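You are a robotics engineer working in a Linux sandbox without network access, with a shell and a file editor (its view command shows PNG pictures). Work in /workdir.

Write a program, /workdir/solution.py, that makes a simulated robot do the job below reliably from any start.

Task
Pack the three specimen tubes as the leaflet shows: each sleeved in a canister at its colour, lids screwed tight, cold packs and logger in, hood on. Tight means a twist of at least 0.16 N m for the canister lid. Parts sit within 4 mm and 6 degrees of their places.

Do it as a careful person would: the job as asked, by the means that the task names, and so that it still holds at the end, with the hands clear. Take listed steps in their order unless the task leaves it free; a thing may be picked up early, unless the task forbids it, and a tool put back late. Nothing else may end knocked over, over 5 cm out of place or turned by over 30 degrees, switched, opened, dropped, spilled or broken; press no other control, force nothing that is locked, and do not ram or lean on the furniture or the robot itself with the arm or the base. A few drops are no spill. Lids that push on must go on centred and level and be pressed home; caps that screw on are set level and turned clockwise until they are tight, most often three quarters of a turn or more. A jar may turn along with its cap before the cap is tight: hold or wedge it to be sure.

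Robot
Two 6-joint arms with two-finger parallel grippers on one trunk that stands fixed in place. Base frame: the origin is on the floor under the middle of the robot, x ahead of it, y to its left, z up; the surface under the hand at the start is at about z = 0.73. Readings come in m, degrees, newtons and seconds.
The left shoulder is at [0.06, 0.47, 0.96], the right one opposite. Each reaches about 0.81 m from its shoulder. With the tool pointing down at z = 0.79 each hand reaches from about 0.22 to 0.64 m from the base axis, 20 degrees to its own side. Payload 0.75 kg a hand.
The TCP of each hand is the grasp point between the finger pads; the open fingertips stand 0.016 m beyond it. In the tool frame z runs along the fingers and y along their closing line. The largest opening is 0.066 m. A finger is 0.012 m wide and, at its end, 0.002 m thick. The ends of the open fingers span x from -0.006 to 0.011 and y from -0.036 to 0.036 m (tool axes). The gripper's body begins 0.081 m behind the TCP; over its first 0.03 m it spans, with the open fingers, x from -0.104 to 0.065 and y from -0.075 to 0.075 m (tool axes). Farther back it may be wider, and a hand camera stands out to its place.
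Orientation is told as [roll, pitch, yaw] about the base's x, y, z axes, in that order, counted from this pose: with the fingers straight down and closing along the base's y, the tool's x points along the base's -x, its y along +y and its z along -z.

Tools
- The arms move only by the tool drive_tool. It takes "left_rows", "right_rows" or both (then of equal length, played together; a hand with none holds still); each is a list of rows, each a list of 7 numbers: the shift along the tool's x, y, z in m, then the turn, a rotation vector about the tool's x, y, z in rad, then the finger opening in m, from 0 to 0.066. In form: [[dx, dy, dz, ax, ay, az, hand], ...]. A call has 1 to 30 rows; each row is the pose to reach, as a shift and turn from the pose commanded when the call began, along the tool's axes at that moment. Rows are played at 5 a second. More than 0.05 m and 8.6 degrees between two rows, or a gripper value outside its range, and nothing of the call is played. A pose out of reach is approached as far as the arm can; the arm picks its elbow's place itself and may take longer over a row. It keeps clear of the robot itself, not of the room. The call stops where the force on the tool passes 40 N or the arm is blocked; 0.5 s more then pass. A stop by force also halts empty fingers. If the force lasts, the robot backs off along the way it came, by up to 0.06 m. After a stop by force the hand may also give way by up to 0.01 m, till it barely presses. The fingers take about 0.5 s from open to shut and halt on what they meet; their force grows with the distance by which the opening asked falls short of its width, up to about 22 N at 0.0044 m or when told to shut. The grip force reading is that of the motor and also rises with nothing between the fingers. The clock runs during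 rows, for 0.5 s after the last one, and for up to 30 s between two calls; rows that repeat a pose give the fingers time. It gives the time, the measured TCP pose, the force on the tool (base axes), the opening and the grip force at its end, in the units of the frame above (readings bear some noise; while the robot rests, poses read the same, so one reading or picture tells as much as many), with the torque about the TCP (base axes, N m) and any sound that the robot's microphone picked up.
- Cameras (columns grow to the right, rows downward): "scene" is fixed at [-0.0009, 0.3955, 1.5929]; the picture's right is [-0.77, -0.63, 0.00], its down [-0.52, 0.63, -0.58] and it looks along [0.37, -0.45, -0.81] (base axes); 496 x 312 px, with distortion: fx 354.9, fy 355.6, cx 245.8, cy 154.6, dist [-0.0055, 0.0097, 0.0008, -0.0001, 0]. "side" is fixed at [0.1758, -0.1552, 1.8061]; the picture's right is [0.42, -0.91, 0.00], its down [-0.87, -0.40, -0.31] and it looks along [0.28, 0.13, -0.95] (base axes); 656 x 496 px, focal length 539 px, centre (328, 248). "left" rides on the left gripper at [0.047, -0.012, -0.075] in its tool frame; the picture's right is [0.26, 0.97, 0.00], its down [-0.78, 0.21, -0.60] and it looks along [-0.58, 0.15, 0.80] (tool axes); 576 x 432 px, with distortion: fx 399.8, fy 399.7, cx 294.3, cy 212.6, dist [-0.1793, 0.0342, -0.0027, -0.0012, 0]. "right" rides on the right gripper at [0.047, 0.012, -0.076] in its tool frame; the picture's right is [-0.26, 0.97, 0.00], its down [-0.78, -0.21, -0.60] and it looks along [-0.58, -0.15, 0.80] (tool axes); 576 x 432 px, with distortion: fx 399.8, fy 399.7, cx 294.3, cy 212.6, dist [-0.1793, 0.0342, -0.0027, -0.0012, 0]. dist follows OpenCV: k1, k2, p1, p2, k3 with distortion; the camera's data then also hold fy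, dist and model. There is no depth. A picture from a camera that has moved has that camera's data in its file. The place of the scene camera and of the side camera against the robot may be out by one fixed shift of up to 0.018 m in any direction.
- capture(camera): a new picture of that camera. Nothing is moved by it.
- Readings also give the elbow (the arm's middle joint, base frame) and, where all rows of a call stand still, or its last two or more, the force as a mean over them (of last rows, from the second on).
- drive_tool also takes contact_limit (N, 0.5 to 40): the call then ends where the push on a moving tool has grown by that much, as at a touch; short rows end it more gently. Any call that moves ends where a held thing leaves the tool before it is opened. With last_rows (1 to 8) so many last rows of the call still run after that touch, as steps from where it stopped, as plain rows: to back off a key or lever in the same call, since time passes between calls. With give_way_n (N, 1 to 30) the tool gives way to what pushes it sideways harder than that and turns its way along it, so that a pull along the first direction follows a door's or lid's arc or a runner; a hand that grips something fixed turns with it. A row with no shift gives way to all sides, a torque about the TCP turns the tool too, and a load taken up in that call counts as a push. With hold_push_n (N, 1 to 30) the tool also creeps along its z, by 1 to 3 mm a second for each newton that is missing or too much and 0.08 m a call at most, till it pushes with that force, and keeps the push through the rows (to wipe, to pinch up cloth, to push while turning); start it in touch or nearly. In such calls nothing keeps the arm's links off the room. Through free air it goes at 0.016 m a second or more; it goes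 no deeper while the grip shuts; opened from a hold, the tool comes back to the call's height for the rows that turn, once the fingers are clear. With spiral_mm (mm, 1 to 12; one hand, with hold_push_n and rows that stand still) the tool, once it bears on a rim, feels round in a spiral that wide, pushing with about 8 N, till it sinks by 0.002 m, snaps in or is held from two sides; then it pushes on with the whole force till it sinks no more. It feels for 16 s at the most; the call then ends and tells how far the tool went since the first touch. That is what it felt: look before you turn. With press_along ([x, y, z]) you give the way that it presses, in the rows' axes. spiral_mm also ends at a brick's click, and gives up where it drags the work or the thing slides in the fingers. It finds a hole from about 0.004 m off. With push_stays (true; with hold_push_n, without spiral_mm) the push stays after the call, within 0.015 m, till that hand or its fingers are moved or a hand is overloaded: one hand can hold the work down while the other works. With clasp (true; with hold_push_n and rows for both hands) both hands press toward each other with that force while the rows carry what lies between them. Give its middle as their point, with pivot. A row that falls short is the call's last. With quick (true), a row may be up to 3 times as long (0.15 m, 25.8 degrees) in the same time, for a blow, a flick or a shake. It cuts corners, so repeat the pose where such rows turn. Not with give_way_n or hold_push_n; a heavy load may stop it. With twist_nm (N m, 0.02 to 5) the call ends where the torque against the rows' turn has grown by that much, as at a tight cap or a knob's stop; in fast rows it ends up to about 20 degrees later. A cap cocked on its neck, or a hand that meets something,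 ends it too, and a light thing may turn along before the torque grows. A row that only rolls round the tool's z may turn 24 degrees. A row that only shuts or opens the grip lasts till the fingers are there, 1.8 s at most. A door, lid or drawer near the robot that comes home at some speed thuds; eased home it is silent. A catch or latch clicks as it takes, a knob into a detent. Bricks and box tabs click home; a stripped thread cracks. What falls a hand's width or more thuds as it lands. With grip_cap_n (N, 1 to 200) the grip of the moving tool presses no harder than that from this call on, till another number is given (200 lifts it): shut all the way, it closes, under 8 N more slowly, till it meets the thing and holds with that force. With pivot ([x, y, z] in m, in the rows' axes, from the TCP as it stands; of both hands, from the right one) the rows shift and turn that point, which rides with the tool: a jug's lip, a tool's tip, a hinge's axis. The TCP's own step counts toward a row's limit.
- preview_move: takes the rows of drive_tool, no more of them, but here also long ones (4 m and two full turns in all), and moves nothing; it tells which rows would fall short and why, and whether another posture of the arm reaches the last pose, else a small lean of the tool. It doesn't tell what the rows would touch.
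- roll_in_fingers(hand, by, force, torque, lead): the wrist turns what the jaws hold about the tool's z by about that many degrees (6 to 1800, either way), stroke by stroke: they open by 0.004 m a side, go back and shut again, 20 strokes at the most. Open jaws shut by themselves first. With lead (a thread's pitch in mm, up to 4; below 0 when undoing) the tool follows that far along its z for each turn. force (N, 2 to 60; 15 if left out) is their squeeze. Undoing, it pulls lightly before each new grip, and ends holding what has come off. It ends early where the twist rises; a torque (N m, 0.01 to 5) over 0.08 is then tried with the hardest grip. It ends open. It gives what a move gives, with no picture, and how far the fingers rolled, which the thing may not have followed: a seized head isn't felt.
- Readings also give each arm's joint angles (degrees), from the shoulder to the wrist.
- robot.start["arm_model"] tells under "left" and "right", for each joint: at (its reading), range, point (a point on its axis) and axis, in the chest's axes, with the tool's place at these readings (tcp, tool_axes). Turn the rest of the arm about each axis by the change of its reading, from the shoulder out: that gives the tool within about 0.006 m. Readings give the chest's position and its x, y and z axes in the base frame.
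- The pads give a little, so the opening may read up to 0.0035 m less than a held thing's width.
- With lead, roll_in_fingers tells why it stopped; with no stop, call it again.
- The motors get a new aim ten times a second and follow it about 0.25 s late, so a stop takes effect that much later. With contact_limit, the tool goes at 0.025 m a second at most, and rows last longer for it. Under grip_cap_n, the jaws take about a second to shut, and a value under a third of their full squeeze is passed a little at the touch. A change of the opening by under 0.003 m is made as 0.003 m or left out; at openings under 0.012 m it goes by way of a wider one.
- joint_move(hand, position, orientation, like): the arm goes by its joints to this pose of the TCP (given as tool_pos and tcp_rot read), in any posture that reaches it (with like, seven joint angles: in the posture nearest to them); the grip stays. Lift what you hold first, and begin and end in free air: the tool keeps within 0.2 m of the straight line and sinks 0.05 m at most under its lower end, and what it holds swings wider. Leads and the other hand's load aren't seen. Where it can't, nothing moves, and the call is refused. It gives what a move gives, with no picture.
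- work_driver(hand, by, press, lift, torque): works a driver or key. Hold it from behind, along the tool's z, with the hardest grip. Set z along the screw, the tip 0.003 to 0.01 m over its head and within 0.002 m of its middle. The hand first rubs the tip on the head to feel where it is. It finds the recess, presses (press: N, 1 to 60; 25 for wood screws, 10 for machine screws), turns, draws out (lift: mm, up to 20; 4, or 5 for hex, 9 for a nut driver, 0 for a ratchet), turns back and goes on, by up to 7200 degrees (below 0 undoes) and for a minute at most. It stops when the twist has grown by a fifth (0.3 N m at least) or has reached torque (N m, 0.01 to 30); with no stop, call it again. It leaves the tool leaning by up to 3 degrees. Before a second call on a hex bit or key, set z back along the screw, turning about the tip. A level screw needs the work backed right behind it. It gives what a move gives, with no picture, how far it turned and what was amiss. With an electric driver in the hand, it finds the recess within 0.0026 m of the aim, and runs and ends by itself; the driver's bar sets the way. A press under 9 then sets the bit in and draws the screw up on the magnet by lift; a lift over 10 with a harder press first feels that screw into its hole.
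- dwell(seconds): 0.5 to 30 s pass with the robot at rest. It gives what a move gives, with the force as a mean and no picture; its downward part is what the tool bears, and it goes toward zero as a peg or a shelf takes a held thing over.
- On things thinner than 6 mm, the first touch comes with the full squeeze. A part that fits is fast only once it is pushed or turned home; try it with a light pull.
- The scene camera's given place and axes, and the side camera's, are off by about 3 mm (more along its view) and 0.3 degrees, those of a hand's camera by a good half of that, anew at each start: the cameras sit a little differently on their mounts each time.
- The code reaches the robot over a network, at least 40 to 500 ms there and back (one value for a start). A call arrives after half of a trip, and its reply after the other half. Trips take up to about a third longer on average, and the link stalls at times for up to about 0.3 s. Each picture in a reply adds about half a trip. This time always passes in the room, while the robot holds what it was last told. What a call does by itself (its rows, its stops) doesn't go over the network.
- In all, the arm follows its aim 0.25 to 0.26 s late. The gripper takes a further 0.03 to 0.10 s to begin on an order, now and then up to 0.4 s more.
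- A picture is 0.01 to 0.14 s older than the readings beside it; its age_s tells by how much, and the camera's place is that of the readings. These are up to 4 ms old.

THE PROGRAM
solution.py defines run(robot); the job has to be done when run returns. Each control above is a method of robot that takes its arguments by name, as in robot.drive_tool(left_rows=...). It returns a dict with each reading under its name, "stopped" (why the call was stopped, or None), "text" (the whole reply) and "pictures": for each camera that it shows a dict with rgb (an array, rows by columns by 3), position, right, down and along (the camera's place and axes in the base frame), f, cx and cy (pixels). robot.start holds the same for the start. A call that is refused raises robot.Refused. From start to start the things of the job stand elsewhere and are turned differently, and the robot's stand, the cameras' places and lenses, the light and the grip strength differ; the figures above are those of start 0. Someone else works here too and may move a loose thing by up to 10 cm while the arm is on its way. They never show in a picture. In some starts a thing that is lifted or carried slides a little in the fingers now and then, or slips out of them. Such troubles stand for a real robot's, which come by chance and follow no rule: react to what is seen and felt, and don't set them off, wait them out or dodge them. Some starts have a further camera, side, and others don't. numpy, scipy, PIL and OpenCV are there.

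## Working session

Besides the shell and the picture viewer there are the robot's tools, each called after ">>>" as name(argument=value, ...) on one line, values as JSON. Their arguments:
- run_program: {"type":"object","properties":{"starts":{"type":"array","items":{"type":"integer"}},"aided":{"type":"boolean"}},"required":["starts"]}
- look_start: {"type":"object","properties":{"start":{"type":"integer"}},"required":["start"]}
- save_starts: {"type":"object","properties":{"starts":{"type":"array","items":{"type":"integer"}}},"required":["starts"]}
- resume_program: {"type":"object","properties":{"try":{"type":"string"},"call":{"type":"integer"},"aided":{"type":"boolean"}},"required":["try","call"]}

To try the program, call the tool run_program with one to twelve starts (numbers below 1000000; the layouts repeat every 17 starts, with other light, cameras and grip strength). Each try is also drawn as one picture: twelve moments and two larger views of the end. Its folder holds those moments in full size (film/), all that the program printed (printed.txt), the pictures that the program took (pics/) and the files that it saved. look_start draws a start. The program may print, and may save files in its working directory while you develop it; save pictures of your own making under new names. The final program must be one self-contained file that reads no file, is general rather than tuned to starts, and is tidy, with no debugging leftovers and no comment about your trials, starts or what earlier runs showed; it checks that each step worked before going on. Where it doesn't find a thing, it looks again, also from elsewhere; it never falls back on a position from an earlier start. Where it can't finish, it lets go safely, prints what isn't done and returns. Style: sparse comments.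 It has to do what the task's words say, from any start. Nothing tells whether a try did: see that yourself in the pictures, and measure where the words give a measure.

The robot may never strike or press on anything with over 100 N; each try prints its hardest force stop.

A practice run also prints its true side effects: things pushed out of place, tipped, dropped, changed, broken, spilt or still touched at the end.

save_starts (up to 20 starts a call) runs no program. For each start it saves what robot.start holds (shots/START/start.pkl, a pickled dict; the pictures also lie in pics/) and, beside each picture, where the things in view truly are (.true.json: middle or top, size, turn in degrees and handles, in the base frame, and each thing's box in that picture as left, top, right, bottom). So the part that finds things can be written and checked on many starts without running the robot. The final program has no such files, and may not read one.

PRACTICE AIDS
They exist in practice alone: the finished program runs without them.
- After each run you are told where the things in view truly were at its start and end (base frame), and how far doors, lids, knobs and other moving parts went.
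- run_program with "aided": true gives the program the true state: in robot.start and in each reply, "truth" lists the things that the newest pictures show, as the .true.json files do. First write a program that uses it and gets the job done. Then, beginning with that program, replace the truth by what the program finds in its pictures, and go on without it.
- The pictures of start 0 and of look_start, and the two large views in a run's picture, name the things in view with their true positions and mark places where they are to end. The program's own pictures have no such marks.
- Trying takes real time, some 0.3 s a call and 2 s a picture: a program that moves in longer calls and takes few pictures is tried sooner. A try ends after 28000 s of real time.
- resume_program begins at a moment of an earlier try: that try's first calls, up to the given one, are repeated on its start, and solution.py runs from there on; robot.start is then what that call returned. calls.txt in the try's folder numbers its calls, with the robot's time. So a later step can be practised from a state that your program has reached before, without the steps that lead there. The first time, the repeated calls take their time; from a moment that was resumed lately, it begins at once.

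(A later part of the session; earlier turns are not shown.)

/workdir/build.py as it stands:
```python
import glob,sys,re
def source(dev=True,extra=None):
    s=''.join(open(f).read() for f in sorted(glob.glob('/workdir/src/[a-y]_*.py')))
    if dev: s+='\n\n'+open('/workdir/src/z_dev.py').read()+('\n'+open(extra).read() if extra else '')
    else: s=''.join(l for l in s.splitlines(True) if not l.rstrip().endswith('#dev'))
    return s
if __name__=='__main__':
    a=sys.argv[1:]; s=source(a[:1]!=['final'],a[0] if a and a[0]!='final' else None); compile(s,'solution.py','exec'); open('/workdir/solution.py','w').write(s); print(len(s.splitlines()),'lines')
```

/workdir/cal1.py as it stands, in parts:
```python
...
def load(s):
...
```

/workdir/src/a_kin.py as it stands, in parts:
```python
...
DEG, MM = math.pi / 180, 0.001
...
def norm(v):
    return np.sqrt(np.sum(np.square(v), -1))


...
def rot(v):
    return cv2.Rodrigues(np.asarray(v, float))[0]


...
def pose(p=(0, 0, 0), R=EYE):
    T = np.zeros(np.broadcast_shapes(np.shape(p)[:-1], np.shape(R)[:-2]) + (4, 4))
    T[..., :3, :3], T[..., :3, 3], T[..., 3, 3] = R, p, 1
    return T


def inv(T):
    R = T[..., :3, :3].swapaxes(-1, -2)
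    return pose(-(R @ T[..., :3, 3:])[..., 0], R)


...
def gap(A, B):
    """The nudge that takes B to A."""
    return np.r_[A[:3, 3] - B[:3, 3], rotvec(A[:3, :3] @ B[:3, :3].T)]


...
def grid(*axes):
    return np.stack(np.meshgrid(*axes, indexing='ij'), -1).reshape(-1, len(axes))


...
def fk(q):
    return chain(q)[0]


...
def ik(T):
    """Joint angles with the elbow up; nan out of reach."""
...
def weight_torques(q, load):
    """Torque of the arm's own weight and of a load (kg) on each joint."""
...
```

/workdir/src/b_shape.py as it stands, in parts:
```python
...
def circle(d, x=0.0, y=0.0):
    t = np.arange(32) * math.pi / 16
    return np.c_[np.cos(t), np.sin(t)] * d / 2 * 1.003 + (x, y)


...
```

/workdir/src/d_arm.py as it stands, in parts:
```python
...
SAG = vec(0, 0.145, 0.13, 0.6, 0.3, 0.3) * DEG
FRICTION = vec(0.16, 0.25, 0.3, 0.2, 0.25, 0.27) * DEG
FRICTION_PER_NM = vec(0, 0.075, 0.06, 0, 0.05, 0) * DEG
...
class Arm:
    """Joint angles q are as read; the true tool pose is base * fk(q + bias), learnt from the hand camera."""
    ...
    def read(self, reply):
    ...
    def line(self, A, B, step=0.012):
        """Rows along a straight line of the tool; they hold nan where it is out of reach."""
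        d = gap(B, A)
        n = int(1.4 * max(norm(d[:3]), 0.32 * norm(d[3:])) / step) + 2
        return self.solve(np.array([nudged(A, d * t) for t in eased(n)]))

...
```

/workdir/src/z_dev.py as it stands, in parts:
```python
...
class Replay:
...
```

>>> run_program(starts=[1,3,5,6,7,8,11,14,15], aided=true)

```text
start 1: the program ran to its end; ended at 213 s after 97 calls; force stops 0; side effects: none; picture: runs/004_start1/film.png
truly, at the start (base frame, m): square canister middle [0.5, 0.329, 0.767], turned 108.0 degrees; absorbent sleeve middle [0.535, 0.25, 0.776], turned -90.0 degrees; red capped specimen tube middle [0.61, 0.17, 0.786], turned -90.0 degrees; square canister middle [0.455, 0.17, 0.771], turned -90.0 degrees; absorbent sleeve middle [0.553, 0.168, 0.776], turned 4.0 degrees; yellow capped specimen tube middle [0.61, 0.09, 0.786], turned -90.0 degrees; square canister middle [0.464, 0.087, 0.771], turned 100.0 degrees; absorbent sleeve middle [0.552, 0.057, 0.776], turned -161.0 degrees; green capped specimen tube middle [0.61, 0.25, 0.786], turned -90.0 degrees; slim cold pack middle [0.27, -0.537, 0.739], turned -92.0 degrees; slim cold pack middle [0.352, -0.347, 0.775], turned -90.0 degrees; slim cold pack middle [0.408, -0.463, 0.775], turned -90.0 degrees; slim cold pack middle [0.408, -0.347, 0.775], turned -90.0 degrees; temperature logger middle [0.35, -0.18, 0.776], turned -90.0 degrees; shipper hood middle [0.545, -0.415, 0.801], turned -90.0 degrees; canister lid middle [0.403, 0.325, 0.76], turned -33.0 degrees
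truly, at the end (base frame, m): square canister middle [0.5, 0.329, 0.767], turned 108.0 degrees; absorbent sleeve middle [0.535, 0.25, 0.776], turned -90.0 degrees; red capped specimen tube middle [0.61, 0.17, 0.786], turned -90.0 degrees; square canister middle [0.455, 0.17, 0.771], turned -90.0 degrees; absorbent sleeve middle [0.553, 0.168, 0.776], turned 4.0 degrees; yellow capped specimen tube middle [0.61, 0.09, 0.786], turned -90.0 degrees; square canister middle [0.464, 0.087, 0.771], turned 100.0 degrees; absorbent sleeve middle [0.552, 0.057, 0.776], turned -161.0 degrees; green capped specimen tube middle [0.61, 0.25, 0.786], turned -90.0 degrees; slim cold pack middle [0.27, -0.537, 0.739], turned -92.0 degrees; slim cold pack middle [0.352, -0.347, 0.775], turned -90.0 degrees; slim cold pack middle [0.408, -0.463, 0.775], turned -90.0 degrees; slim cold pack middle [0.408, -0.347, 0.775], turned -90.0 degrees; temperature logger middle [0.35, -0.18, 0.776], turned -90.0 degrees; shipper hood middle [0.545, -0.415, 0.801], turned -90.0 degrees; canister lid middle [0.403, 0.325, 0.76], turned -33.0 degrees
calls 97 cpu 3

start 3: the program ran to its end; ended at 215 s after 97 calls; force stops 0; side effects: none; picture: runs/004_start3/film.png
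truly, at the start (base frame, m): square canister middle [0.461, 0.318, 0.769], turned 161.0 degrees; absorbent sleeve middle [0.562, 0.362, 0.747], turned 177.0 degrees; red capped specimen tube middle [0.61, 0.17, 0.786], turned -90.0 degrees; square canister middle [0.437, 0.205, 0.771], turned -72.0 degrees; absorbent sleeve middle [0.505, 0.216, 0.776], turned -25.0 degrees; yellow capped specimen tube middle [0.61, 0.09, 0.786], turned -90.0 degrees; square canister middle [0.457, 0.123, 0.771], turned 124.0 degrees; absorbent sleeve middle [0.535, 0.09, 0.776], turned -90.0 degrees; green capped specimen tube middle [0.61, 0.25, 0.786], turned -90.0 degrees; slim cold pack middle [0.409, -0.598, 0.739], turned -157.0 degrees; slim cold pack middle [0.352, -0.347, 0.775], turned -90.0 degrees; slim cold pack middle [0.408, -0.463, 0.775], turned -90.0 degrees; slim cold pack middle [0.408, -0.347, 0.775], turned -90.0 degrees; temperature logger middle [0.35, -0.18, 0.776], turned -90.0 degrees; shipper hood middle [0.545, -0.415, 0.801], turned -90.0 degrees; canister lid middle [0.329, 0.273, 0.763], turned 132.0 degrees
truly, at the end (base frame, m): square canister middle [0.461, 0.318, 0.769], turned 161.0 degrees; absorbent sleeve middle [0.562, 0.362, 0.747], turned 177.0 degrees; red capped specimen tube middle [0.61, 0.17, 0.786], turned -90.0 degrees; square canister middle [0.437, 0.205, 0.771], turned -72.0 degrees; absorbent sleeve middle [0.505, 0.216, 0.776], turned -25.0 degrees; yellow capped specimen tube middle [0.61, 0.09, 0.786], turned -90.0 degrees; square canister middle [0.457, 0.123, 0.771], turned 124.0 degrees; absorbent sleeve middle [0.535, 0.09, 0.776], turned -90.0 degrees; green capped specimen tube middle [0.61, 0.25, 0.786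], turned -90.0 degrees; slim cold pack middle [0.409, -0.598, 0.739], turned -157.0 degrees; slim cold pack middle [0.352, -0.347, 0.775], turned -90.0 degrees; slim cold pack middle [0.408, -0.463, 0.775], turned -90.0 degrees; slim cold pack middle [0.408, -0.347, 0.775], turned -90.0 degrees; temperature logger middle [0.35, -0.18, 0.776], turned -90.0 degrees; shipper hood middle [0.545, -0.415, 0.801], turned -90.0 degrees; canister lid middle [0.329, 0.273, 0.763], turned 132.0 degrees
calls 97 cpu 3

start 5: the program ran to its end; ended at 199 s after 97 calls; force stops 0; side effects: none; picture: runs/004_start5/film.png
truly, at the start (base frame, m): square canister middle [0.455, 0.35, 0.771], turned -90.0 degrees; absorbent sleeve middle [0.535, 0.35, 0.776], turned -90.0 degrees; red capped specimen tube middle [0.61, 0.27, 0.786], turned -90.0 degrees; square canister middle [0.455, 0.27, 0.771], turned -90.0 degrees; absorbent sleeve middle [0.535, 0.27, 0.776], turned -90.0 degrees; yellow capped specimen tube middle [0.61, 0.19, 0.786], turned -90.0 degrees; square canister middle [0.455, 0.19, 0.771], turned -90.0 degrees; absorbent sleeve middle [0.535, 0.19, 0.776], turned -90.0 degrees; green capped specimen tube middle [0.61, 0.35, 0.786], turned -90.0 degrees; slim cold pack middle [0.272, -0.341, 0.739], turned -90.0 degrees; slim cold pack middle [0.352, -0.247, 0.775], turned -90.0 degrees; slim cold pack middle [0.394, -0.497, 0.739], turned 14.0 degrees; slim cold pack middle [0.408, -0.247, 0.775], turned -90.0 degrees; temperature logger middle [0.35, -0.08, 0.776], turned -90.0 degrees; shipper hood middle [0.574, -0.327, 0.801], turned -89.0 degrees; canister lid middle [0.323, 0.364, 0.763], turned 1.0 degrees
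truly, at the end (base frame, m): square canister middle [0.455, 0.35, 0.771], turned -90.0 degrees; absorbent sleeve middle [0.535, 0.35, 0.776], turned -90.0 degrees; red capped specimen tube middle [0.61, 0.27, 0.786], turned -90.0 degrees; square canister middle [0.455, 0.27, 0.771], turned -90.0 degrees; absorbent sleeve middle [0.535, 0.27, 0.776], turned -90.0 degrees; yellow capped specimen tube middle [0.61, 0.19, 0.786], turned -90.0 degrees; square canister middle [0.455, 0.19, 0.771], turned -90.0 degrees; absorbent sleeve middle [0.535, 0.19, 0.776], turned -90.0 degrees; green capped specimen tube middle [0.61, 0.35, 0.786], turned -90.0 degrees; slim cold pack middle [0.272, -0.341, 0.739], turned -90.0 degrees; slim cold pack middle [0.352, -0.247, 0.775], turned -90.0 degrees; slim cold pack middle [0.394, -0.497, 0.739], turned 14.0 degrees; slim cold pack middle [0.408, -0.247, 0.775], turned -90.0 degrees; temperature logger middle [0.35, -0.08, 0.776], turned -90.0 degrees; shipper hood middle [0.574, -0.327, 0.801], turned -89.0 degrees; canister lid middle [0.323, 0.364, 0.763], turned 1.0 degrees
calls 97 cpu 3

start 6: the program ran to its end; ended at 224 s after 97 calls; force stops 0; side effects: none; picture: runs/004_start6/film.png
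truly, at the start (base frame, m): square canister middle [0.455, 0.25, 0.771], turned -90.0 degrees; absorbent sleeve middle [0.529, 0.299, 0.776], turned 65.0 degrees; red capped specimen tube middle [0.61, 0.17, 0.786], turned -90.0 degrees; square canister middle [0.455, 0.17, 0.771], turned -90.0 degrees; absorbent sleeve middle [0.56, 0.21, 0.776], turned 146.0 degrees; yellow capped specimen tube middle [0.61, 0.09, 0.786], turned -90.0 degrees; square canister middle [0.455, 0.09, 0.771], turned -90.0 degrees; absorbent sleeve middle [0.516, 0.071, 0.776], turned -134.0 degrees; green capped specimen tube middle [0.61, 0.25, 0.786], turned -90.0 degrees; slim cold pack middle [0.343, -0.588, 0.739], turned 177.0 degrees; slim cold pack middle [0.352, -0.347, 0.775], turned -90.0 degrees; slim cold pack middle [0.408, -0.463, 0.775], turned -90.0 degrees; slim cold pack middle [0.408, -0.347, 0.775], turned -90.0 degrees; temperature logger middle [0.35, -0.18, 0.776], turned -90.0 degrees; shipper hood middle [0.545, -0.415, 0.801], turned -90.0 degrees; canister lid middle [0.317, 0.325, 0.759], turned -129.0 degrees
truly, at the end (base frame, m): square canister middle [0.455, 0.25, 0.771], turned -90.0 degrees; absorbent sleeve middle [0.529, 0.299, 0.776], turned 65.0 degrees; red capped specimen tube middle [0.61, 0.17, 0.786], turned -90.0 degrees; square canister middle [0.455, 0.17, 0.771], turned -90.0 degrees; absorbent sleeve middle [0.56, 0.21, 0.776], turned 146.0 degrees; yellow capped specimen tube middle [0.61, 0.09, 0.786], turned -90.0 degrees; square canister middle [0.455, 0.09, 0.771], turned -90.0 degrees; absorbent sleeve middle [0.516, 0.071, 0.776], turned -134.0 degrees; green capped specimen tube middle [0.61, 0.25, 0.786], turned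 -90.0 degrees; slim cold pack middle [0.343, -0.588, 0.739], turned 177.0 degrees; slim cold pack middle [0.352, -0.347, 0.775], turned -90.0 degrees; slim cold pack middle [0.408, -0.463, 0.775], turned -90.0 degrees; slim cold pack middle [0.408, -0.347, 0.775], turned -90.0 degrees; temperature logger middle [0.35, -0.18, 0.776], turned -90.0 degrees; shipper hood middle [0.545, -0.415, 0.801], turned -90.0 degrees; canister lid middle [0.317, 0.325, 0.759], turned -129.0 degrees
calls 97 cpu 3

start 7: the program ran to its end; ended at 211 s after 97 calls; force stops 0; side effects: none; picture: runs/004_start7/film.png
truly, at the start (base frame, m): square canister middle [0.467, 0.438, 0.771], turned 22.0 degrees; absorbent sleeve middle [0.547, 0.405, 0.776], turned -118.0 degrees; red capped specimen tube middle [0.61, 0.32, 0.786], turned -90.0 degrees; square canister middle [0.455, 0.32, 0.771], turned -90.0 degrees; absorbent sleeve middle [0.519, 0.314, 0.776], turned -83.0 degrees; yellow capped specimen tube middle [0.61, 0.24, 0.786], turned -90.0 degrees; square canister middle [0.474, 0.215, 0.771], turned -112.0 degrees; absorbent sleeve middle [0.562, 0.221, 0.776], turned 147.0 degrees; green capped specimen tube middle [0.61, 0.4, 0.786], turned -90.0 degrees; slim cold pack middle [0.379, -0.384, 0.771], turned 6.0 degrees; slim cold pack middle [0.312, -0.24, 0.771], turned -89.0 degrees; slim cold pack middle [0.408, -0.313, 0.775], turned -90.0 degrees; slim cold pack middle [0.408, -0.197, 0.775], turned -90.0 degrees; temperature logger middle [0.35, -0.03, 0.776], turned -90.0 degrees; shipper hood middle [0.545, -0.265, 0.801], turned -90.0 degrees; canister lid middle [0.323, 0.391, 0.763], turned -161.0 degrees
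truly, at the end (base frame, m): square canister middle [0.467, 0.438, 0.771], turned 22.0 degrees; absorbent sleeve middle [0.547, 0.405, 0.776], turned -118.0 degrees; red capped specimen tube middle [0.61, 0.32, 0.786], turned -90.0 degrees; square canister middle [0.455, 0.32, 0.771], turned -90.0 degrees; absorbent sleeve middle [0.519, 0.314, 0.776], turned -83.0 degrees; yellow capped specimen tube middle [0.61, 0.24, 0.786], turned -90.0 degrees; square canister middle [0.474, 0.215, 0.771], turned -112.0 degrees; absorbent sleeve middle [0.562, 0.221, 0.776], turned 147.0 degrees; green capped specimen tube middle [0.61, 0.4, 0.786], turned -90.0 degrees; slim cold pack middle [0.379, -0.384, 0.771], turned 6.0 degrees; slim cold pack middle [0.312, -0.24, 0.771], turned -89.0 degrees; slim cold pack middle [0.408, -0.313, 0.775], turned -90.0 degrees; slim cold pack middle [0.408, -0.197, 0.775], turned -90.0 degrees; temperature logger middle [0.35, -0.03, 0.776], turned -90.0 degrees; shipper hood middle [0.545, -0.265, 0.801], turned -90.0 degrees; canister lid middle [0.323, 0.391, 0.763], turned -161.0 degrees
calls 97 cpu 3

start 8: the program ran to its end; ended at 221 s after 95 calls; force stops 0; side effects: none; picture: runs/004_start8/film.png
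truly, at the start (base frame, m): square canister middle [0.455, 0.4, 0.771], turned -90.0 degrees; absorbent sleeve middle [0.518, 0.503, 0.747], turned 175.0 degrees; red capped specimen tube middle [0.61, 0.32, 0.786], turned -90.0 degrees; square canister middle [0.466, 0.309, 0.771], turned -74.0 degrees; absorbent sleeve middle [0.533, 0.349, 0.776], turned 157.0 degrees; yellow capped specimen tube middle [0.61, 0.24, 0.786], turned -90.0 degrees; square canister middle [0.429, 0.222, 0.771], turned -22.0 degrees; absorbent sleeve middle [0.542, 0.214, 0.776], turned 136.0 degrees; green capped specimen tube middle [0.61, 0.4, 0.786], turned -90.0 degrees; slim cold pack middle [0.316, -0.311, 0.771], turned 103.0 degrees; slim cold pack middle [0.27, -0.185, 0.739], turned 94.0 degrees; slim cold pack middle [0.408, -0.313, 0.775], turned -90.0 degrees; slim cold pack middle [0.408, -0.197, 0.775], turned -90.0 degrees; temperature logger middle [0.35, -0.03, 0.776], turned -90.0 degrees; shipper hood middle [0.545, -0.265, 0.801], turned -90.0 degrees; canister lid middle [0.36, 0.417, 0.763], turned 160.0 degrees
truly, at the end (base frame, m): square canister middle [0.455, 0.4, 0.771], turned -90.0 degrees; absorbent sleeve middle [0.518, 0.503, 0.747], turned 175.0 degrees; red capped specimen tube middle [0.61, 0.32, 0.786], turned -90.0 degrees; square canister middle [0.466, 0.309, 0.771], turned -74.0 degrees; absorbent sleeve middle [0.533, 0.349, 0.776], turned 157.0 degrees; yellow capped specimen tube middle [0.61, 0.24, 0.786], turned -90.0 degrees; square canister middle [0.429, 0.222, 0.771], turned -22.0 degrees; absorbent sleeve middle [0.542, 0.214, 0.776], turned 136.0 degrees; green capped specimen tube middle [0.61, 0.4, 0.786], turned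 -90.0 degrees; slim cold pack middle [0.316, -0.311, 0.771], turned 103.0 degrees; slim cold pack middle [0.27, -0.185, 0.739], turned 94.0 degrees; slim cold pack middle [0.408, -0.313, 0.775], turned -90.0 degrees; slim cold pack middle [0.408, -0.197, 0.775], turned -90.0 degrees; temperature logger middle [0.35, -0.03, 0.776], turned -90.0 degrees; shipper hood middle [0.545, -0.265, 0.801], turned -90.0 degrees; canister lid middle [0.36, 0.417, 0.763], turned 160.0 degrees
calls 95 cpu 3

start 11: the program ran to its end; ended at 211 s after 97 calls; force stops 0; side effects: none; picture: runs/004_start11/film.png
truly, at the start (base frame, m): square canister middle [0.505, 0.3, 0.771], turned -90.0 degrees; absorbent sleeve middle [0.58, 0.348, 0.776], turned 3.0 degrees; red capped specimen tube middle [0.66, 0.22, 0.786], turned -90.0 degrees; square canister middle [0.505, 0.22, 0.771], turned -90.0 degrees; absorbent sleeve middle [0.567, 0.216, 0.776], turned 13.0 degrees; yellow capped specimen tube middle [0.66, 0.14, 0.786], turned -90.0 degrees; square canister middle [0.511, 0.148, 0.771], turned -4.0 degrees; absorbent sleeve middle [0.578, 0.162, 0.776], turned -2.0 degrees; green capped specimen tube middle [0.66, 0.3, 0.786], turned -90.0 degrees; slim cold pack middle [0.415, -0.516, 0.763], turned 175.0 degrees; slim cold pack middle [0.402, -0.297, 0.775], turned -90.0 degrees; slim cold pack middle [0.458, -0.413, 0.775], turned -90.0 degrees; slim cold pack middle [0.458, -0.297, 0.775], turned -90.0 degrees; temperature logger middle [0.4, -0.13, 0.776], turned -90.0 degrees; shipper hood middle [0.595, -0.365, 0.801], turned -90.0 degrees; canister lid middle [0.363, 0.29, 0.763], turned 80.0 degrees
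truly, at the end (base frame, m): square canister middle [0.505, 0.3, 0.771], turned -90.0 degrees; absorbent sleeve middle [0.58, 0.348, 0.776], turned 3.0 degrees; red capped specimen tube middle [0.66, 0.22, 0.786], turned -90.0 degrees; square canister middle [0.505, 0.22, 0.771], turned -90.0 degrees; absorbent sleeve middle [0.567, 0.216, 0.776], turned 13.0 degrees; yellow capped specimen tube middle [0.66, 0.14, 0.786], turned -90.0 degrees; square canister middle [0.511, 0.148, 0.771], turned -4.0 degrees; absorbent sleeve middle [0.578, 0.162, 0.776], turned -2.0 degrees; green capped specimen tube middle [0.66, 0.3, 0.786], turned -90.0 degrees; slim cold pack middle [0.415, -0.516, 0.763], turned 175.0 degrees; slim cold pack middle [0.402, -0.297, 0.775], turned -90.0 degrees; slim cold pack middle [0.458, -0.413, 0.775], turned -90.0 degrees; slim cold pack middle [0.458, -0.297, 0.775], turned -90.0 degrees; temperature logger middle [0.4, -0.13, 0.776], turned -90.0 degrees; shipper hood middle [0.595, -0.365, 0.801], turned -90.0 degrees; canister lid middle [0.363, 0.29, 0.763], turned 80.0 degrees
calls 97 cpu 3

start 14: the program ran to its end; ended at 192 s after 97 calls; force stops 0; side effects: none; picture: runs/004_start14/film.png
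truly, at the start (base frame, m): square canister middle [0.467, 0.384, 0.771], turned -64.0 degrees; absorbent sleeve middle [0.543, 0.399, 0.776], turned 66.0 degrees; red capped specimen tube middle [0.61, 0.27, 0.786], turned -90.0 degrees; square canister middle [0.464, 0.262, 0.771], turned 11.0 degrees; absorbent sleeve middle [0.567, 0.304, 0.776], turned 88.0 degrees; yellow capped specimen tube middle [0.61, 0.19, 0.786], turned -90.0 degrees; square canister middle [0.458, 0.168, 0.771], turned 58.0 degrees; absorbent sleeve middle [0.531, 0.176, 0.776], turned 153.0 degrees; green capped specimen tube middle [0.61, 0.35, 0.786], turned -90.0 degrees; slim cold pack middle [0.32, -0.494, 0.742], turned 135.0 degrees; slim cold pack middle [0.311, -0.299, 0.771], turned -88.0 degrees; slim cold pack middle [0.408, -0.363, 0.775], turned -90.0 degrees; slim cold pack middle [0.408, -0.247, 0.775], turned -90.0 degrees; temperature logger middle [0.35, -0.08, 0.776], turned -90.0 degrees; shipper hood middle [0.545, -0.315, 0.801], turned -90.0 degrees; canister lid middle [0.366, 0.416, 0.761], turned 171.0 degrees
truly, at the end (base frame, m): square canister middle [0.467, 0.384, 0.771], turned -64.0 degrees; absorbent sleeve middle [0.543, 0.399, 0.776], turned 66.0 degrees; red capped specimen tube middle [0.61, 0.27, 0.786], turned -90.0 degrees; square canister middle [0.464, 0.262, 0.771], turned 11.0 degrees; absorbent sleeve middle [0.567, 0.304, 0.776], turned 88.0 degrees; yellow capped specimen tube middle [0.61, 0.19, 0.786], turned -90.0 degrees; square canister middle [0.458, 0.168, 0.771], turned 58.0 degrees; absorbent sleeve middle [0.531, 0.176, 0.776], turned 153.0 degrees; green capped specimen tube middle [0.61, 0.35, 0.786], turned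 -90.0 degrees; slim cold pack middle [0.32, -0.494, 0.742], turned 135.0 degrees; slim cold pack middle [0.311, -0.299, 0.771], turned -88.0 degrees; slim cold pack middle [0.408, -0.363, 0.775], turned -90.0 degrees; slim cold pack middle [0.408, -0.247, 0.775], turned -90.0 degrees; temperature logger middle [0.35, -0.08, 0.776], turned -90.0 degrees; shipper hood middle [0.545, -0.315, 0.801], turned -90.0 degrees; canister lid middle [0.366, 0.416, 0.761], turned 171.0 degrees
calls 97 cpu 3

start 15: the program ran to its end; ended at 199 s after 97 calls; force stops 0; side effects: none; picture: runs/004_start15/film.png
truly, at the start (base frame, m): square canister middle [0.518, 0.403, 0.771], turned -99.0 degrees; absorbent sleeve middle [0.588, 0.335, 0.776], turned -61.0 degrees; red capped specimen tube middle [0.66, 0.27, 0.786], turned -90.0 degrees; square canister middle [0.505, 0.27, 0.771], turned -90.0 degrees; absorbent sleeve middle [0.585, 0.27, 0.776], turned -90.0 degrees; yellow capped specimen tube middle [0.66, 0.19, 0.786], turned -90.0 degrees; square canister middle [0.505, 0.19, 0.771], turned -90.0 degrees; absorbent sleeve middle [0.562, 0.176, 0.776], turned -164.0 degrees; green capped specimen tube middle [0.66, 0.35, 0.786], turned -90.0 degrees; slim cold pack middle [0.376, -0.495, 0.742], turned 145.0 degrees; slim cold pack middle [0.402, -0.247, 0.775], turned -90.0 degrees; slim cold pack middle [0.458, -0.363, 0.775], turned -90.0 degrees; slim cold pack middle [0.458, -0.247, 0.775], turned -90.0 degrees; temperature logger middle [0.4, -0.08, 0.776], turned -90.0 degrees; shipper hood middle [0.595, -0.315, 0.801], turned -90.0 degrees; canister lid middle [0.369, 0.391, 0.763], turned -108.0 degrees
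truly, at the end (base frame, m): square canister middle [0.518, 0.403, 0.771], turned -99.0 degrees; absorbent sleeve middle [0.588, 0.335, 0.776], turned -61.0 degrees; red capped specimen tube middle [0.66, 0.27, 0.786], turned -90.0 degrees; square canister middle [0.505, 0.27, 0.771], turned -90.0 degrees; absorbent sleeve middle [0.585, 0.27, 0.776], turned -90.0 degrees; yellow capped specimen tube middle [0.66, 0.19, 0.786], turned -90.0 degrees; square canister middle [0.505, 0.19, 0.771], turned -90.0 degrees; absorbent sleeve middle [0.562, 0.176, 0.776], turned -164.0 degrees; green capped specimen tube middle [0.66, 0.35, 0.786], turned -90.0 degrees; slim cold pack middle [0.376, -0.495, 0.742], turned 145.0 degrees; slim cold pack middle [0.402, -0.247, 0.775], turned -90.0 degrees; slim cold pack middle [0.458, -0.363, 0.775], turned -90.0 degrees; slim cold pack middle [0.458, -0.247, 0.775], turned -90.0 degrees; temperature logger middle [0.4, -0.08, 0.776], turned -90.0 degrees; shipper hood middle [0.595, -0.315, 0.801], turned -90.0 degrees; canister lid middle [0.369, 0.391, 0.763], turned -108.0 degrees
calls 97 cpu 3
```

```bash
cd /workdir && grep -h calibrate runs/004_start*/notes.txt | awk '{printf "%s %s; ", $3,$4}' ; echo; grep -hv '^#\|^move\|calib' runs/004_start1/notes.txt | head -42; python - <<'E'
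import glob,re,numpy as np
np.set_printoptions(precision=2,suppress=True)
L=[l for f in glob.glob('runs/004_*/notes.txt') for l in open(f)]
for k in('X move','X glide','X settled'):
    a=np.array([np.fromstring(l[l.index('[')+1:-2],sep=' ') for l in L if l.startswith(k)])
    print(k,len(a),a.mean(0),a.std(0),np.percentile(np.hypot(a[:,0],a[:,1]),[50,90,100]))
E
```

```text
True 0.81; True 0.83; True 0.77; True 0.8; True 0.8; True 0.79; True 0.77; True 0.78; True 0.82; True 0.8; True 0.77; True 0.81; True 0.81; True 0.81; True 0.8; True 0.8; True 0.8; True 0.77; True 0.76; True 0.81; True 0.8; True 0.76; True 0.79; True 0.77; True 0.82; True 0.81; True 0.78; True 0.82; True 0.83; True 0.8; True 0.8; True 0.79; True 0.8; True 0.82; True 0.77; True 0.82; True 0.82; True 0.81; True 0.79; True 0.79; True 0.82; True 0.82; True 0.79; True 0.82; True 0.81; True 0.77; True 0.79; True 0.79; True 0.79; True 0.83; True 0.78; True 0.82; True 0.82; True 0.8; True 0.79; True 0.79; True 0.79; True 0.78; True 0.78; True 0.81; True 0.83; True 0.78; True 0.8; True 0.77; True 0.81; True 0.81; True 0.79; True 0.83; True 0.82; True 0.82; True 0.81; True 0.78; 
X move [-1.1  2.1 -4.6  0.5  0.7 -0.1]
X glide [-0.6  0.7 -7.3  0.4  0.3  0.2]
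settle left [-0.6  0.7 -7.3] [-0.03  0.17  1.07  0.13 -0.7  -0.23]
settle left [-1.5  1.3 -6.2] [-0.01  0.17  0.85  0.05 -0.22 -0.21]
settle left [-1.7  1.3 -7.6] [-0.01  0.13  1.19 -0.02 -0.47  0.19]
settle left [-1.3  0.8 -6.3] [-0.02  0.09  1.01 -0.01 -0.49 -0.12]
X settled [-2.3  1.7 -4.2  0.3  0.4  0.1]
X glide [-2.2  1.7 -8.8  0.7  0.8  0. ]
X glide [-2.5  1.9 -8.8  0.7  0.9  0.2]
X move [-1.4  1.9 -8.5  0.6  0.8  0.1]
X glide [-0.3  0.6 -5.9  0.5  0.6  0.3]
settle left [-0.3  0.6 -5.9] [ 0.01  0.58 -0.05 -0.17  0.32 -0.1 ]
settle left [-0.3 -0.6 -5.8] [ 0.    0.58 -0.   -0.28 -0.08  0.11]
settle left [-0.4  0.6 -2.1] [-0.    0.13  0.11  0.02  0.08 -0.3 ]
settle left [-1.1  0.8 -0.2] [ 0.   -0.27  0.47  0.04 -0.26 -0.47]
X settled [-0.7  0.6 -7.7  0.6  0.5 -0.1]
X glide [-1.2  1.  -8.2  0.5  0.7  0.2]
X glide [-2.1  1.4 -8.5  0.6  0.8 -0. ]
X move [-1.4  1.1 -9.5  0.6  0.7  0.2]
X glide [-0.9  0.5 -7.1  0.3  0.6 -0.1]
settle left [-0.9  0.5 -7.1] [ 0.06  0.45  0.55 -0.26 -0.42  0.09]
settle left [-1.1  0.4 -6. ] [-0.    0.46  0.32 -0.18 -0.09  0.01]
settle left [-0.3 -0.2 -4.9] [-0.02  0.46  0.16 -0.06 -0.18  0.02]
settle left [-1.1 -0.3 -1. ] [ 0.02 -0.08  0.29 -0.37 -0.26  0.32]
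X settled [-0.4  1.  -1.4  0.   0.1  0.2]
X glide [-2.2  0.7 -6.7  0.4  0.8 -0. ]
X glide [-1.9 -0.2 -6.8  0.2  0.8  0. ]
X move [-0.8  0.  -9.8  0.5  0.6  0. ]
X glide [-2.4  0.8 -6.3  0.5  0.7 -0.1]
settle left [-2.4  0.8 -6.3] [-0.05  0.13  0.79 -0.18 -0.12 -0.01]
settle left [-1.5  1.5 -5.4] [-0.05  0.14  0.63  0.15  0.01 -0.31]
settle left [-1.1 -0.2 -6.4] [-0.05  0.18  0.83 -0.08 -0.65 -0.47]
settle left [-2.   0.7 -3.8] [-0.05 -0.37  1.33 -0.11 -0.8  -0.02]
X settled [-1.8  0.9 -3.3  0.2  0.4  0.2]
X glide [-1.8  0.5 -4.5  0.3  0.5  0. ]
X glide [-2.  -0.3 -6.8  0.1  0.5 -0.2]
X move [-0.3 -1.6 -5.2 -1.   0.7  0. ]
X glide [ 0.2  0.6 -4.3 -0.9  0.5  0.4]
settle right [ 0.2  0.6 -4.3] [ 0.47  0.67 -0.13 -0.99  0.07  0.47]
settle right [-1.1 -0.3 -6.1] [ 0.47  0.53  0.4  -1.19 -0.32  0.74]
settle right [-0.8 -2.8 -3.1] [-0.03  0.22  0.21 -0.88  0.03  0.29]
settle right [-0.8  0.6 -0.7] [ 0.48  0.1  -0.1  -0.99  0.29  0.6 ]
X move 72 [-1.17  0.21 -8.42 -0.32  0.71  0.04] [0.89 1.12 3.09 0.73 0.22 0.16] [1.7  2.69 3.33]
X glide 216 [-1.01 -0.06 -7.22 -0.32  0.58  0.02] [0.98 1.17 2.35 0.66 0.2  0.16] [1.64 2.55 3.64]
X settled 72 [-0.41 -0.23 -2.59 -0.22  0.2   0.  ] [0.71 0.95 2.89 0.4  0.28 0.17] [1.12 1.9  2.86]
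```

```bash
cd /workdir && cat > sv.py <<'E'
import build,dev,sys,glob; exec(build.source())
def data(folders):
    D=[]
    for f in folders:
        r=Replay(f); A={h:Arm(r,h,pose()) for h in('left','right')}
        for n,k,rep in r.log:
            if n=='capture' or isinstance(rep,str): continue
            q0={h:A[h].q.copy() for h in A}
            for a in A.values(): a.read(rep)
            for h,a in A.items():
                if h+'_rows' in k:
                    rows=np.array(k[h+'_rows']); C=a.command@np.array([pose(x[:3],rot(x[3:6])) for x in rows]); c0=ik(inv(a.shoulder)@a.command); a.command=C[-1]
                    D.append(dict(f=f,h=h,q0=q0[h],q=a.q.copy(),c=np.vstack([c0,ik(inv(a.shoulder)@C)]),force=a.force))
    return D
if __name__=='__main__':
    D=data(sorted(glob.glob('runs/004_*')))
    import matplotlib; matplotlib.use('Agg'); import matplotlib.pyplot as P
    fig,ax=P.subplots(3,6,figsize=(20,10))
    for j in range(6):
        e=np.array([(d['q']-d['c'][-1])[j] for d in D])/DEG; push=np.array([(d['c'][-2]-d['c'][-1])[j] for d in D])/DEG; tq=np.array([weight_torques(d['q'],0)[j] for d in D]); n=np.array([len(d['c']) for d in D]); s=np.array([(d['q0']-d['c'][-2])[j] for d in D])/DEG; m=np.array([(d['q']-d['q0'])[j] for d in D])/DEG
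        ok=np.abs(push)<3
        ax[0,j].scatter(tq[ok],e[ok],c=np.sign(push[ok].round(2)),s=6,cmap='brg'); ax[0,j].set_title('q-c vs torque; j%d'%j)
        k=n==4; ax[1,j].scatter(-s[k],m[k],c=np.sign(push[k].round(2)),s=6,cmap='brg'); ax[1,j].set_title('moved vs pushed-q0'); ax[1,j].grid()
        ax[2,j].scatter(np.arange(len(e))[ok],e[ok],c=np.sign(push[ok].round(2)),s=6,cmap='brg')
    P.tight_layout(); P.savefig('v/a.png',dpi=75)
E
python sv.py
```

```text
Traceback (most recent call last):
  File "/workdir/sv.py", line 17, in <module>
    import matplotlib; matplotlib.use('Agg'); import matplotlib.pyplot as P
    ^^^^^^^^^^^^^^^^^
ModuleNotFoundError: No module named 'matplotlib'
```

```bash
cd /workdir && cat >> dev.py <<'E'
def scatter(x,y,c=None,title='',w=320,h=260):
    x,y=np.asarray(x,float),np.asarray(y,float); im=np.full((h,w,3),255,'u1'); lo=np.array([x.min(),y.min()]); hi=np.array([x.max(),y.max()])+1e-9
    P=lambda a,b:(int(8+(a-lo[0])/(hi[0]-lo[0])*(w-16)),int(h-20-(b-lo[1])/(hi[1]-lo[1])*(h-40)))
    cv2.line(im,P(lo[0],0),P(hi[0],0),(190,)*3); cv2.line(im,P(0,lo[1]),P(0,hi[1]),(190,)*3)
    for i in range(len(x)): cv2.circle(im,P(x[i],y[i]),1,(0,0,0) if c is None else [(255,0,0),(0,160,0),(0,0,255)][int(c[i])+1],-1)
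    cv2.putText(im,'%s y %.2f..%.2f'%(title,lo[1],hi[1]),(4,13),0,.42,(0,0,0)); cv2.putText(im,'x %.2f..%.2f'%(lo[0],hi[0]),(4,h-4),0,.42,(0,0,0)); cv2.rectangle(im,(0,0),(w-1,h-1),(0,0,0)); return im
E
python - <<'E'
s=open('sv.py').read(); s=s[:s.index("    import matplotlib")]+'''    cols=[]
    for j in range(6):
        e=np.array([(d['q']-d['c'][-1])[j] for d in D])/DEG; push=np.array([(d['c'][-2]-d['c'][-1])[j] for d in D])/DEG; tq=np.array([weight_torques(d['q'],0)[j] for d in D]); n=np.array([len(d['c']) for d in D]); s=np.array([(d['q0']-d['c'][-2])[j] for d in D])/DEG; m=np.array([(d['q']-d['q0'])[j] for d in D])/DEG
        ok=np.abs(push)<3; k=n==4; sg=np.sign(push.round(2))
        cols.append(np.vstack([dev.scatter(tq[ok]+(j==0)*np.random.rand(ok.sum()),e[ok],sg[ok],'q-c vs tq j%d'%j,260),dev.scatter(-s[k],m[k],sg[k],'moved vs push-q0',260),dev.scatter(np.arange(len(e))[ok],e[ok],sg[ok],'q-c vs call',260)]))
    cv2.imwrite('v/a.png',np.hstack(cols))
'''
open('sv.py','w').write(s)
E
python sv.py
```

```text
(no output)
```

View /workdir/v/a.png

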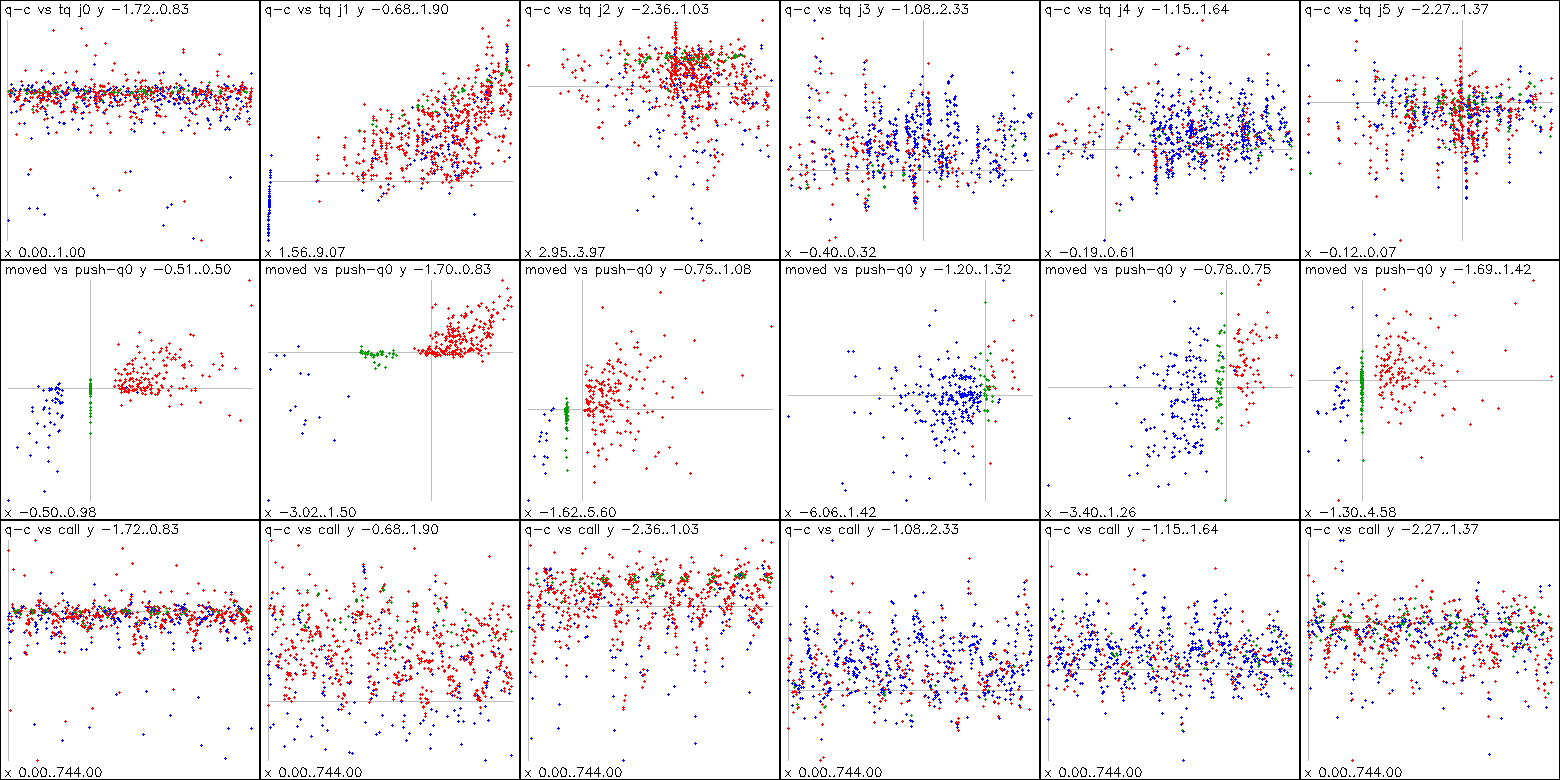

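```bash
cd /workdir && cat > sv2.py <<'E'
exec(open('sv.py').read().split("if __name__")[0])
from scipy.optimize import least_squares
D=data(sorted(glob.glob('runs/004_*')))
D=[d for d in D if len(d['c'])<31]
keys=sorted({(d['f'],d['h']) for d in D}); ki=np.array([keys.index((d['f'],d['h'])) for d in D])
C=np.array([np.vstack([np.repeat(d['c'][:1],31-len(d['c']),0),d['c']]) for d in D]); TC=fk(C); Q0=np.array([d['q0'] for d in D]); Q=np.array([d['q'] for d in D]); TQ=weight_torques(Q,0)
def cmds(x):
    E=np.array([pose(v[:3]*MM,rot(v[3:]*DEG)) for v in x[24:].reshape(-1,6)]); return ik(E[ki][:,None]@TC[:,-8:])
def model(x):
    c=cmds(x); sag=(x[:6]*TQ+x[6:12])*DEG; band=(x[12:18]+x[18:24]*np.abs(TQ))*DEG; q=Q0.copy()
    for k in range(c.shape[1]): q=np.clip(q,c[:,k]+sag-band,c[:,k]+sag+band)
    return q
x0=np.r_[SAG/DEG,np.zeros(6),FRICTION/DEG,FRICTION_PER_NM/DEG,np.zeros(6*len(keys))]
r=least_squares(lambda x:np.r_[((model(x)-Q)/DEG).ravel(),(x-x0)*np.r_[[.3]*24,[.01]*(len(x)-24)]],x0,loss='soft_l1',f_scale=.2,max_nfev=15); x=r.x
print(x[:24].reshape(4,6).round(3)); print(x[24:].reshape(-1,6)[:6]); print(((model(x)-Q)/DEG).std(0))
c=cmds(x); pickle.dump((D,c,x),open('sv.pkl','wb'))
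cols=[]
for j in range(6):
    e=(Q-c[:,-1])[:,j]/DEG; push=(c[:,-2]-c[:,-1])[:,j]/DEG; n=np.array([len(d['c']) for d in D]); s=(c[:,-2]-Q0)[:,j]/DEG+x[j]*TQ[:,j]+x[6+j]; m=(Q-Q0)[:,j]/DEG; tq=TQ[:,j]
    ok=np.abs(push)<3; k=n==4; sg=np.sign(push.round(2))
    cols.append(np.vstack([dev.scatter(tq[ok]+(j==0)*np.random.rand(ok.sum()),e[ok],sg[ok],'q-c vs tq j%d'%j,260),dev.scatter(s[k],m[k],sg[k],'moved vs push-q0',260),dev.scatter(np.minimum(n[ok],20)+np.random.rand(ok.sum())*.7,(Q-model(x))[ok,j]/DEG,sg[ok],'res vs rows',260)]))
cv2.imwrite('v/a.png',np.hstack(cols))
E
OMP_NUM_THREADS=1 python sv2.py
```

```text
[[ 0.    0.14  0.13  0.55  0.47  0.43]
 [ 0.    0.12  0.1   0.02 -0.09  0.  ]
 [ 0.15  0.2   0.4   0.15  0.14  0.18]
 [ 0.    0.08 -0.    0.07  0.12  0.13]]
[[ 2.6  -1.21 -0.19 -0.66 -0.89 -0.06]
 [ 1.15  1.47 -0.72  1.05 -0.79 -0.04]
 [ 1.29 -1.46  0.86 -0.52 -0.73  0.07]
 [ 2.11  0.89 -1.06  1.14 -0.7   0.07]
 [ 2.27 -0.81  0.03 -0.3  -0.95 -0.01]
 [ 1.55  0.77 -1.47  1.17 -0.84  0.06]]
[0.08 0.14 0.2  0.22 0.19 0.26]
```

View /workdir/v/a.png

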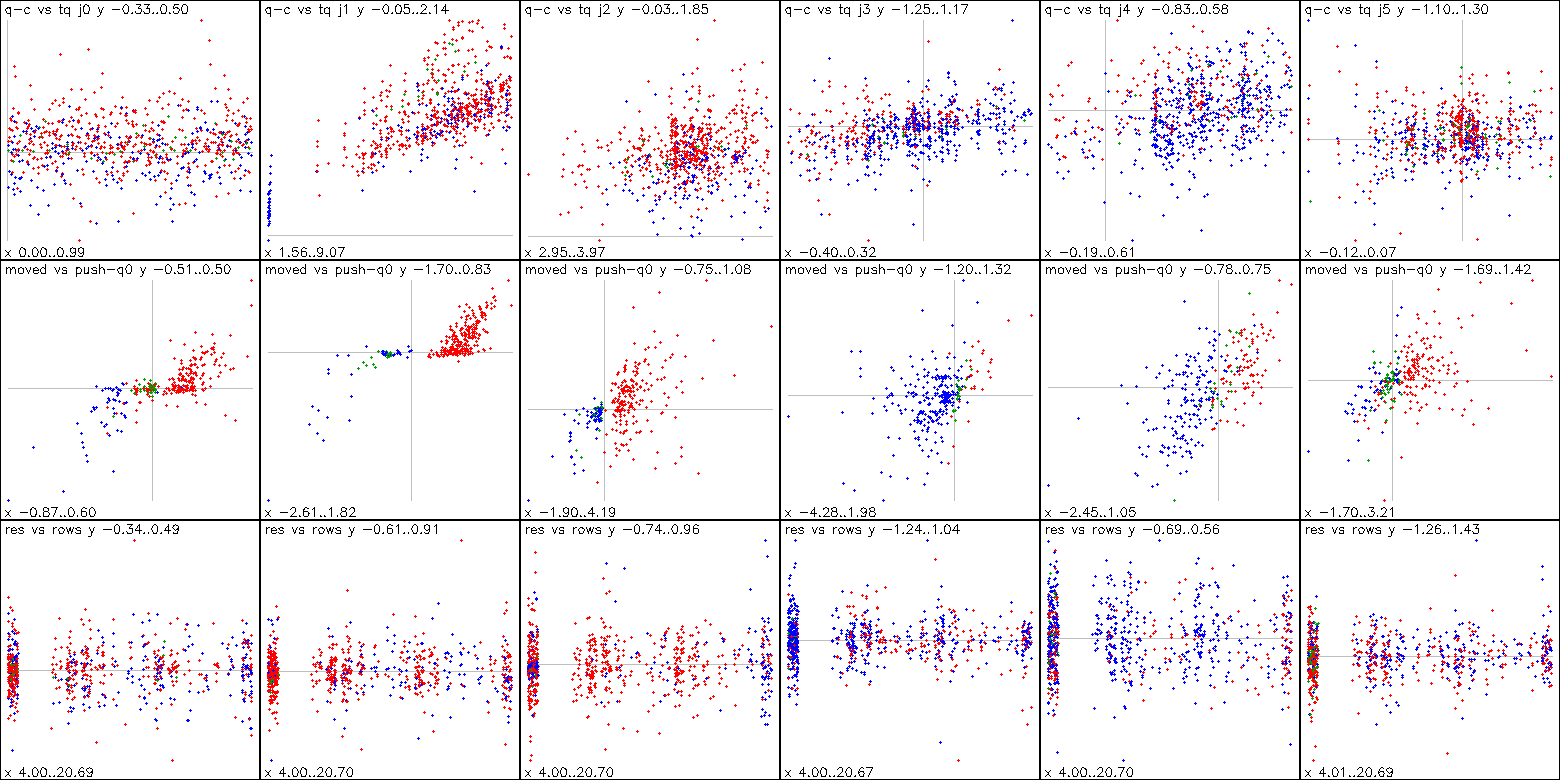

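```bash
cd /workdir && cat > sv3.py <<'E'
exec(open('sv2.py').read().split("x0=")[0])
_,c,x=pickle.load(open('sv.pkl','rb')); M=model(x); R=(Q-M)/DEG; n=np.array([len(d['c']) for d in D])
for name,k in(('settle',n==4),('glide',(n>4)&(norm(Q-Q0)<.2)),('move',norm(Q-Q0)>=.2)):
    G=np.array([gap(fk(a),fk(b)) for a,b in zip(Q[k],M[k])]); print(name,k.sum(),R[k].std(0),'cart',G[:,:3].std(0)/MM,G[:,3:].std(0)/DEG)
print(np.corrcoef(R.T))
for lag in(1,2,3):
    k=np.flatnonzero(ki[lag:]==ki[:-lag]); k=k[(norm(Q-Q0)<.02)[k+lag]]; print(lag,np.array([np.corrcoef(R[k,j],R[k+lag,j])[0,1] for j in range(6)]))
print('per arm std'); print(np.array([R[ki==i].std(0) for i in range(0,18,3)]))
# linear regression on history, per joint
for j in range(6):
    X=np.c_[(c[:,-5:-1,j]-c[:,-1:,j])/DEG,np.tanh((c[:,-2,j]-c[:,-1,j])/DEG/.1),np.tanh((Q0-Q)[:,j]/DEG/.2)*0,TQ[:,j],np.ones(len(Q))]; k=(n>4)&(np.abs(X[:,0])<3); y=(Q-c[:,-1])[:,j]/DEG
    w=np.linalg.lstsq(X[k],y[k],rcond=None)[0]; print(j,w,(y-X@w)[k].std().round(2))
E
OMP_NUM_THREADS=1 python sv3.py
```

```text
settle 286 [0.07 0.12 0.2  0.23 0.19 0.27] cart [0.66 0.62 1.4 ] [0.15 0.17 0.16]
glide 206 [0.06 0.11 0.17 0.25 0.17 0.28] cart [0.64 0.6  1.04] [0.13 0.15 0.15]
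move 253 [0.1  0.17 0.22 0.17 0.18 0.23] cart [0.7  0.68 1.27] [0.14 0.16 0.14]
[[ 1.    0.12  0.   -0.2   0.    0.3 ]
 [ 0.12  1.   -0.45 -0.05  0.22  0.07]
 [ 0.   -0.45  1.   -0.01 -0.6   0.02]
 [-0.2  -0.05 -0.01  1.   -0.02 -0.8 ]
 [ 0.    0.22 -0.6  -0.02  1.    0.01]
 [ 0.3   0.07  0.02 -0.8   0.01  1.  ]]
1 [0.25 0.21 0.34 0.13 0.07 0.17]
2 [-0.01  0.08  0.08  0.06  0.07  0.1 ]
3 [ 0.09  0.01 -0.07 -0.08 -0.07 -0.03]
per arm std
[[0.09 0.19 0.28 0.13 0.21 0.2 ]
 [0.09 0.13 0.22 0.21 0.2  0.26]
 [0.08 0.14 0.24 0.15 0.21 0.18]
 [0.1  0.1  0.13 0.23 0.17 0.24]
 [0.08 0.13 0.25 0.25 0.19 0.29]
 [0.07 0.08 0.1  0.22 0.18 0.23]]
0 [ 0.11 -0.43  0.29  0.29 -0.03  0.    0.    0.01] 0.09
1 [ 0.27 -0.79  0.2   0.2   0.14  0.    0.15  0.06] 0.15
2 [-0.07  0.36 -0.31 -0.31  0.32  0.    0.14  0.08] 0.19
3 [ 0.03 -0.02  0.03  0.03  0.05  0.    0.67  0.02] 0.21
4 [-0.13  0.55  0.64  0.64 -0.36  0.    0.53 -0.1 ] 0.18
5 [-0.14  0.65  0.13  0.13 -0.1   0.   -0.07  0.02] 0.25
```

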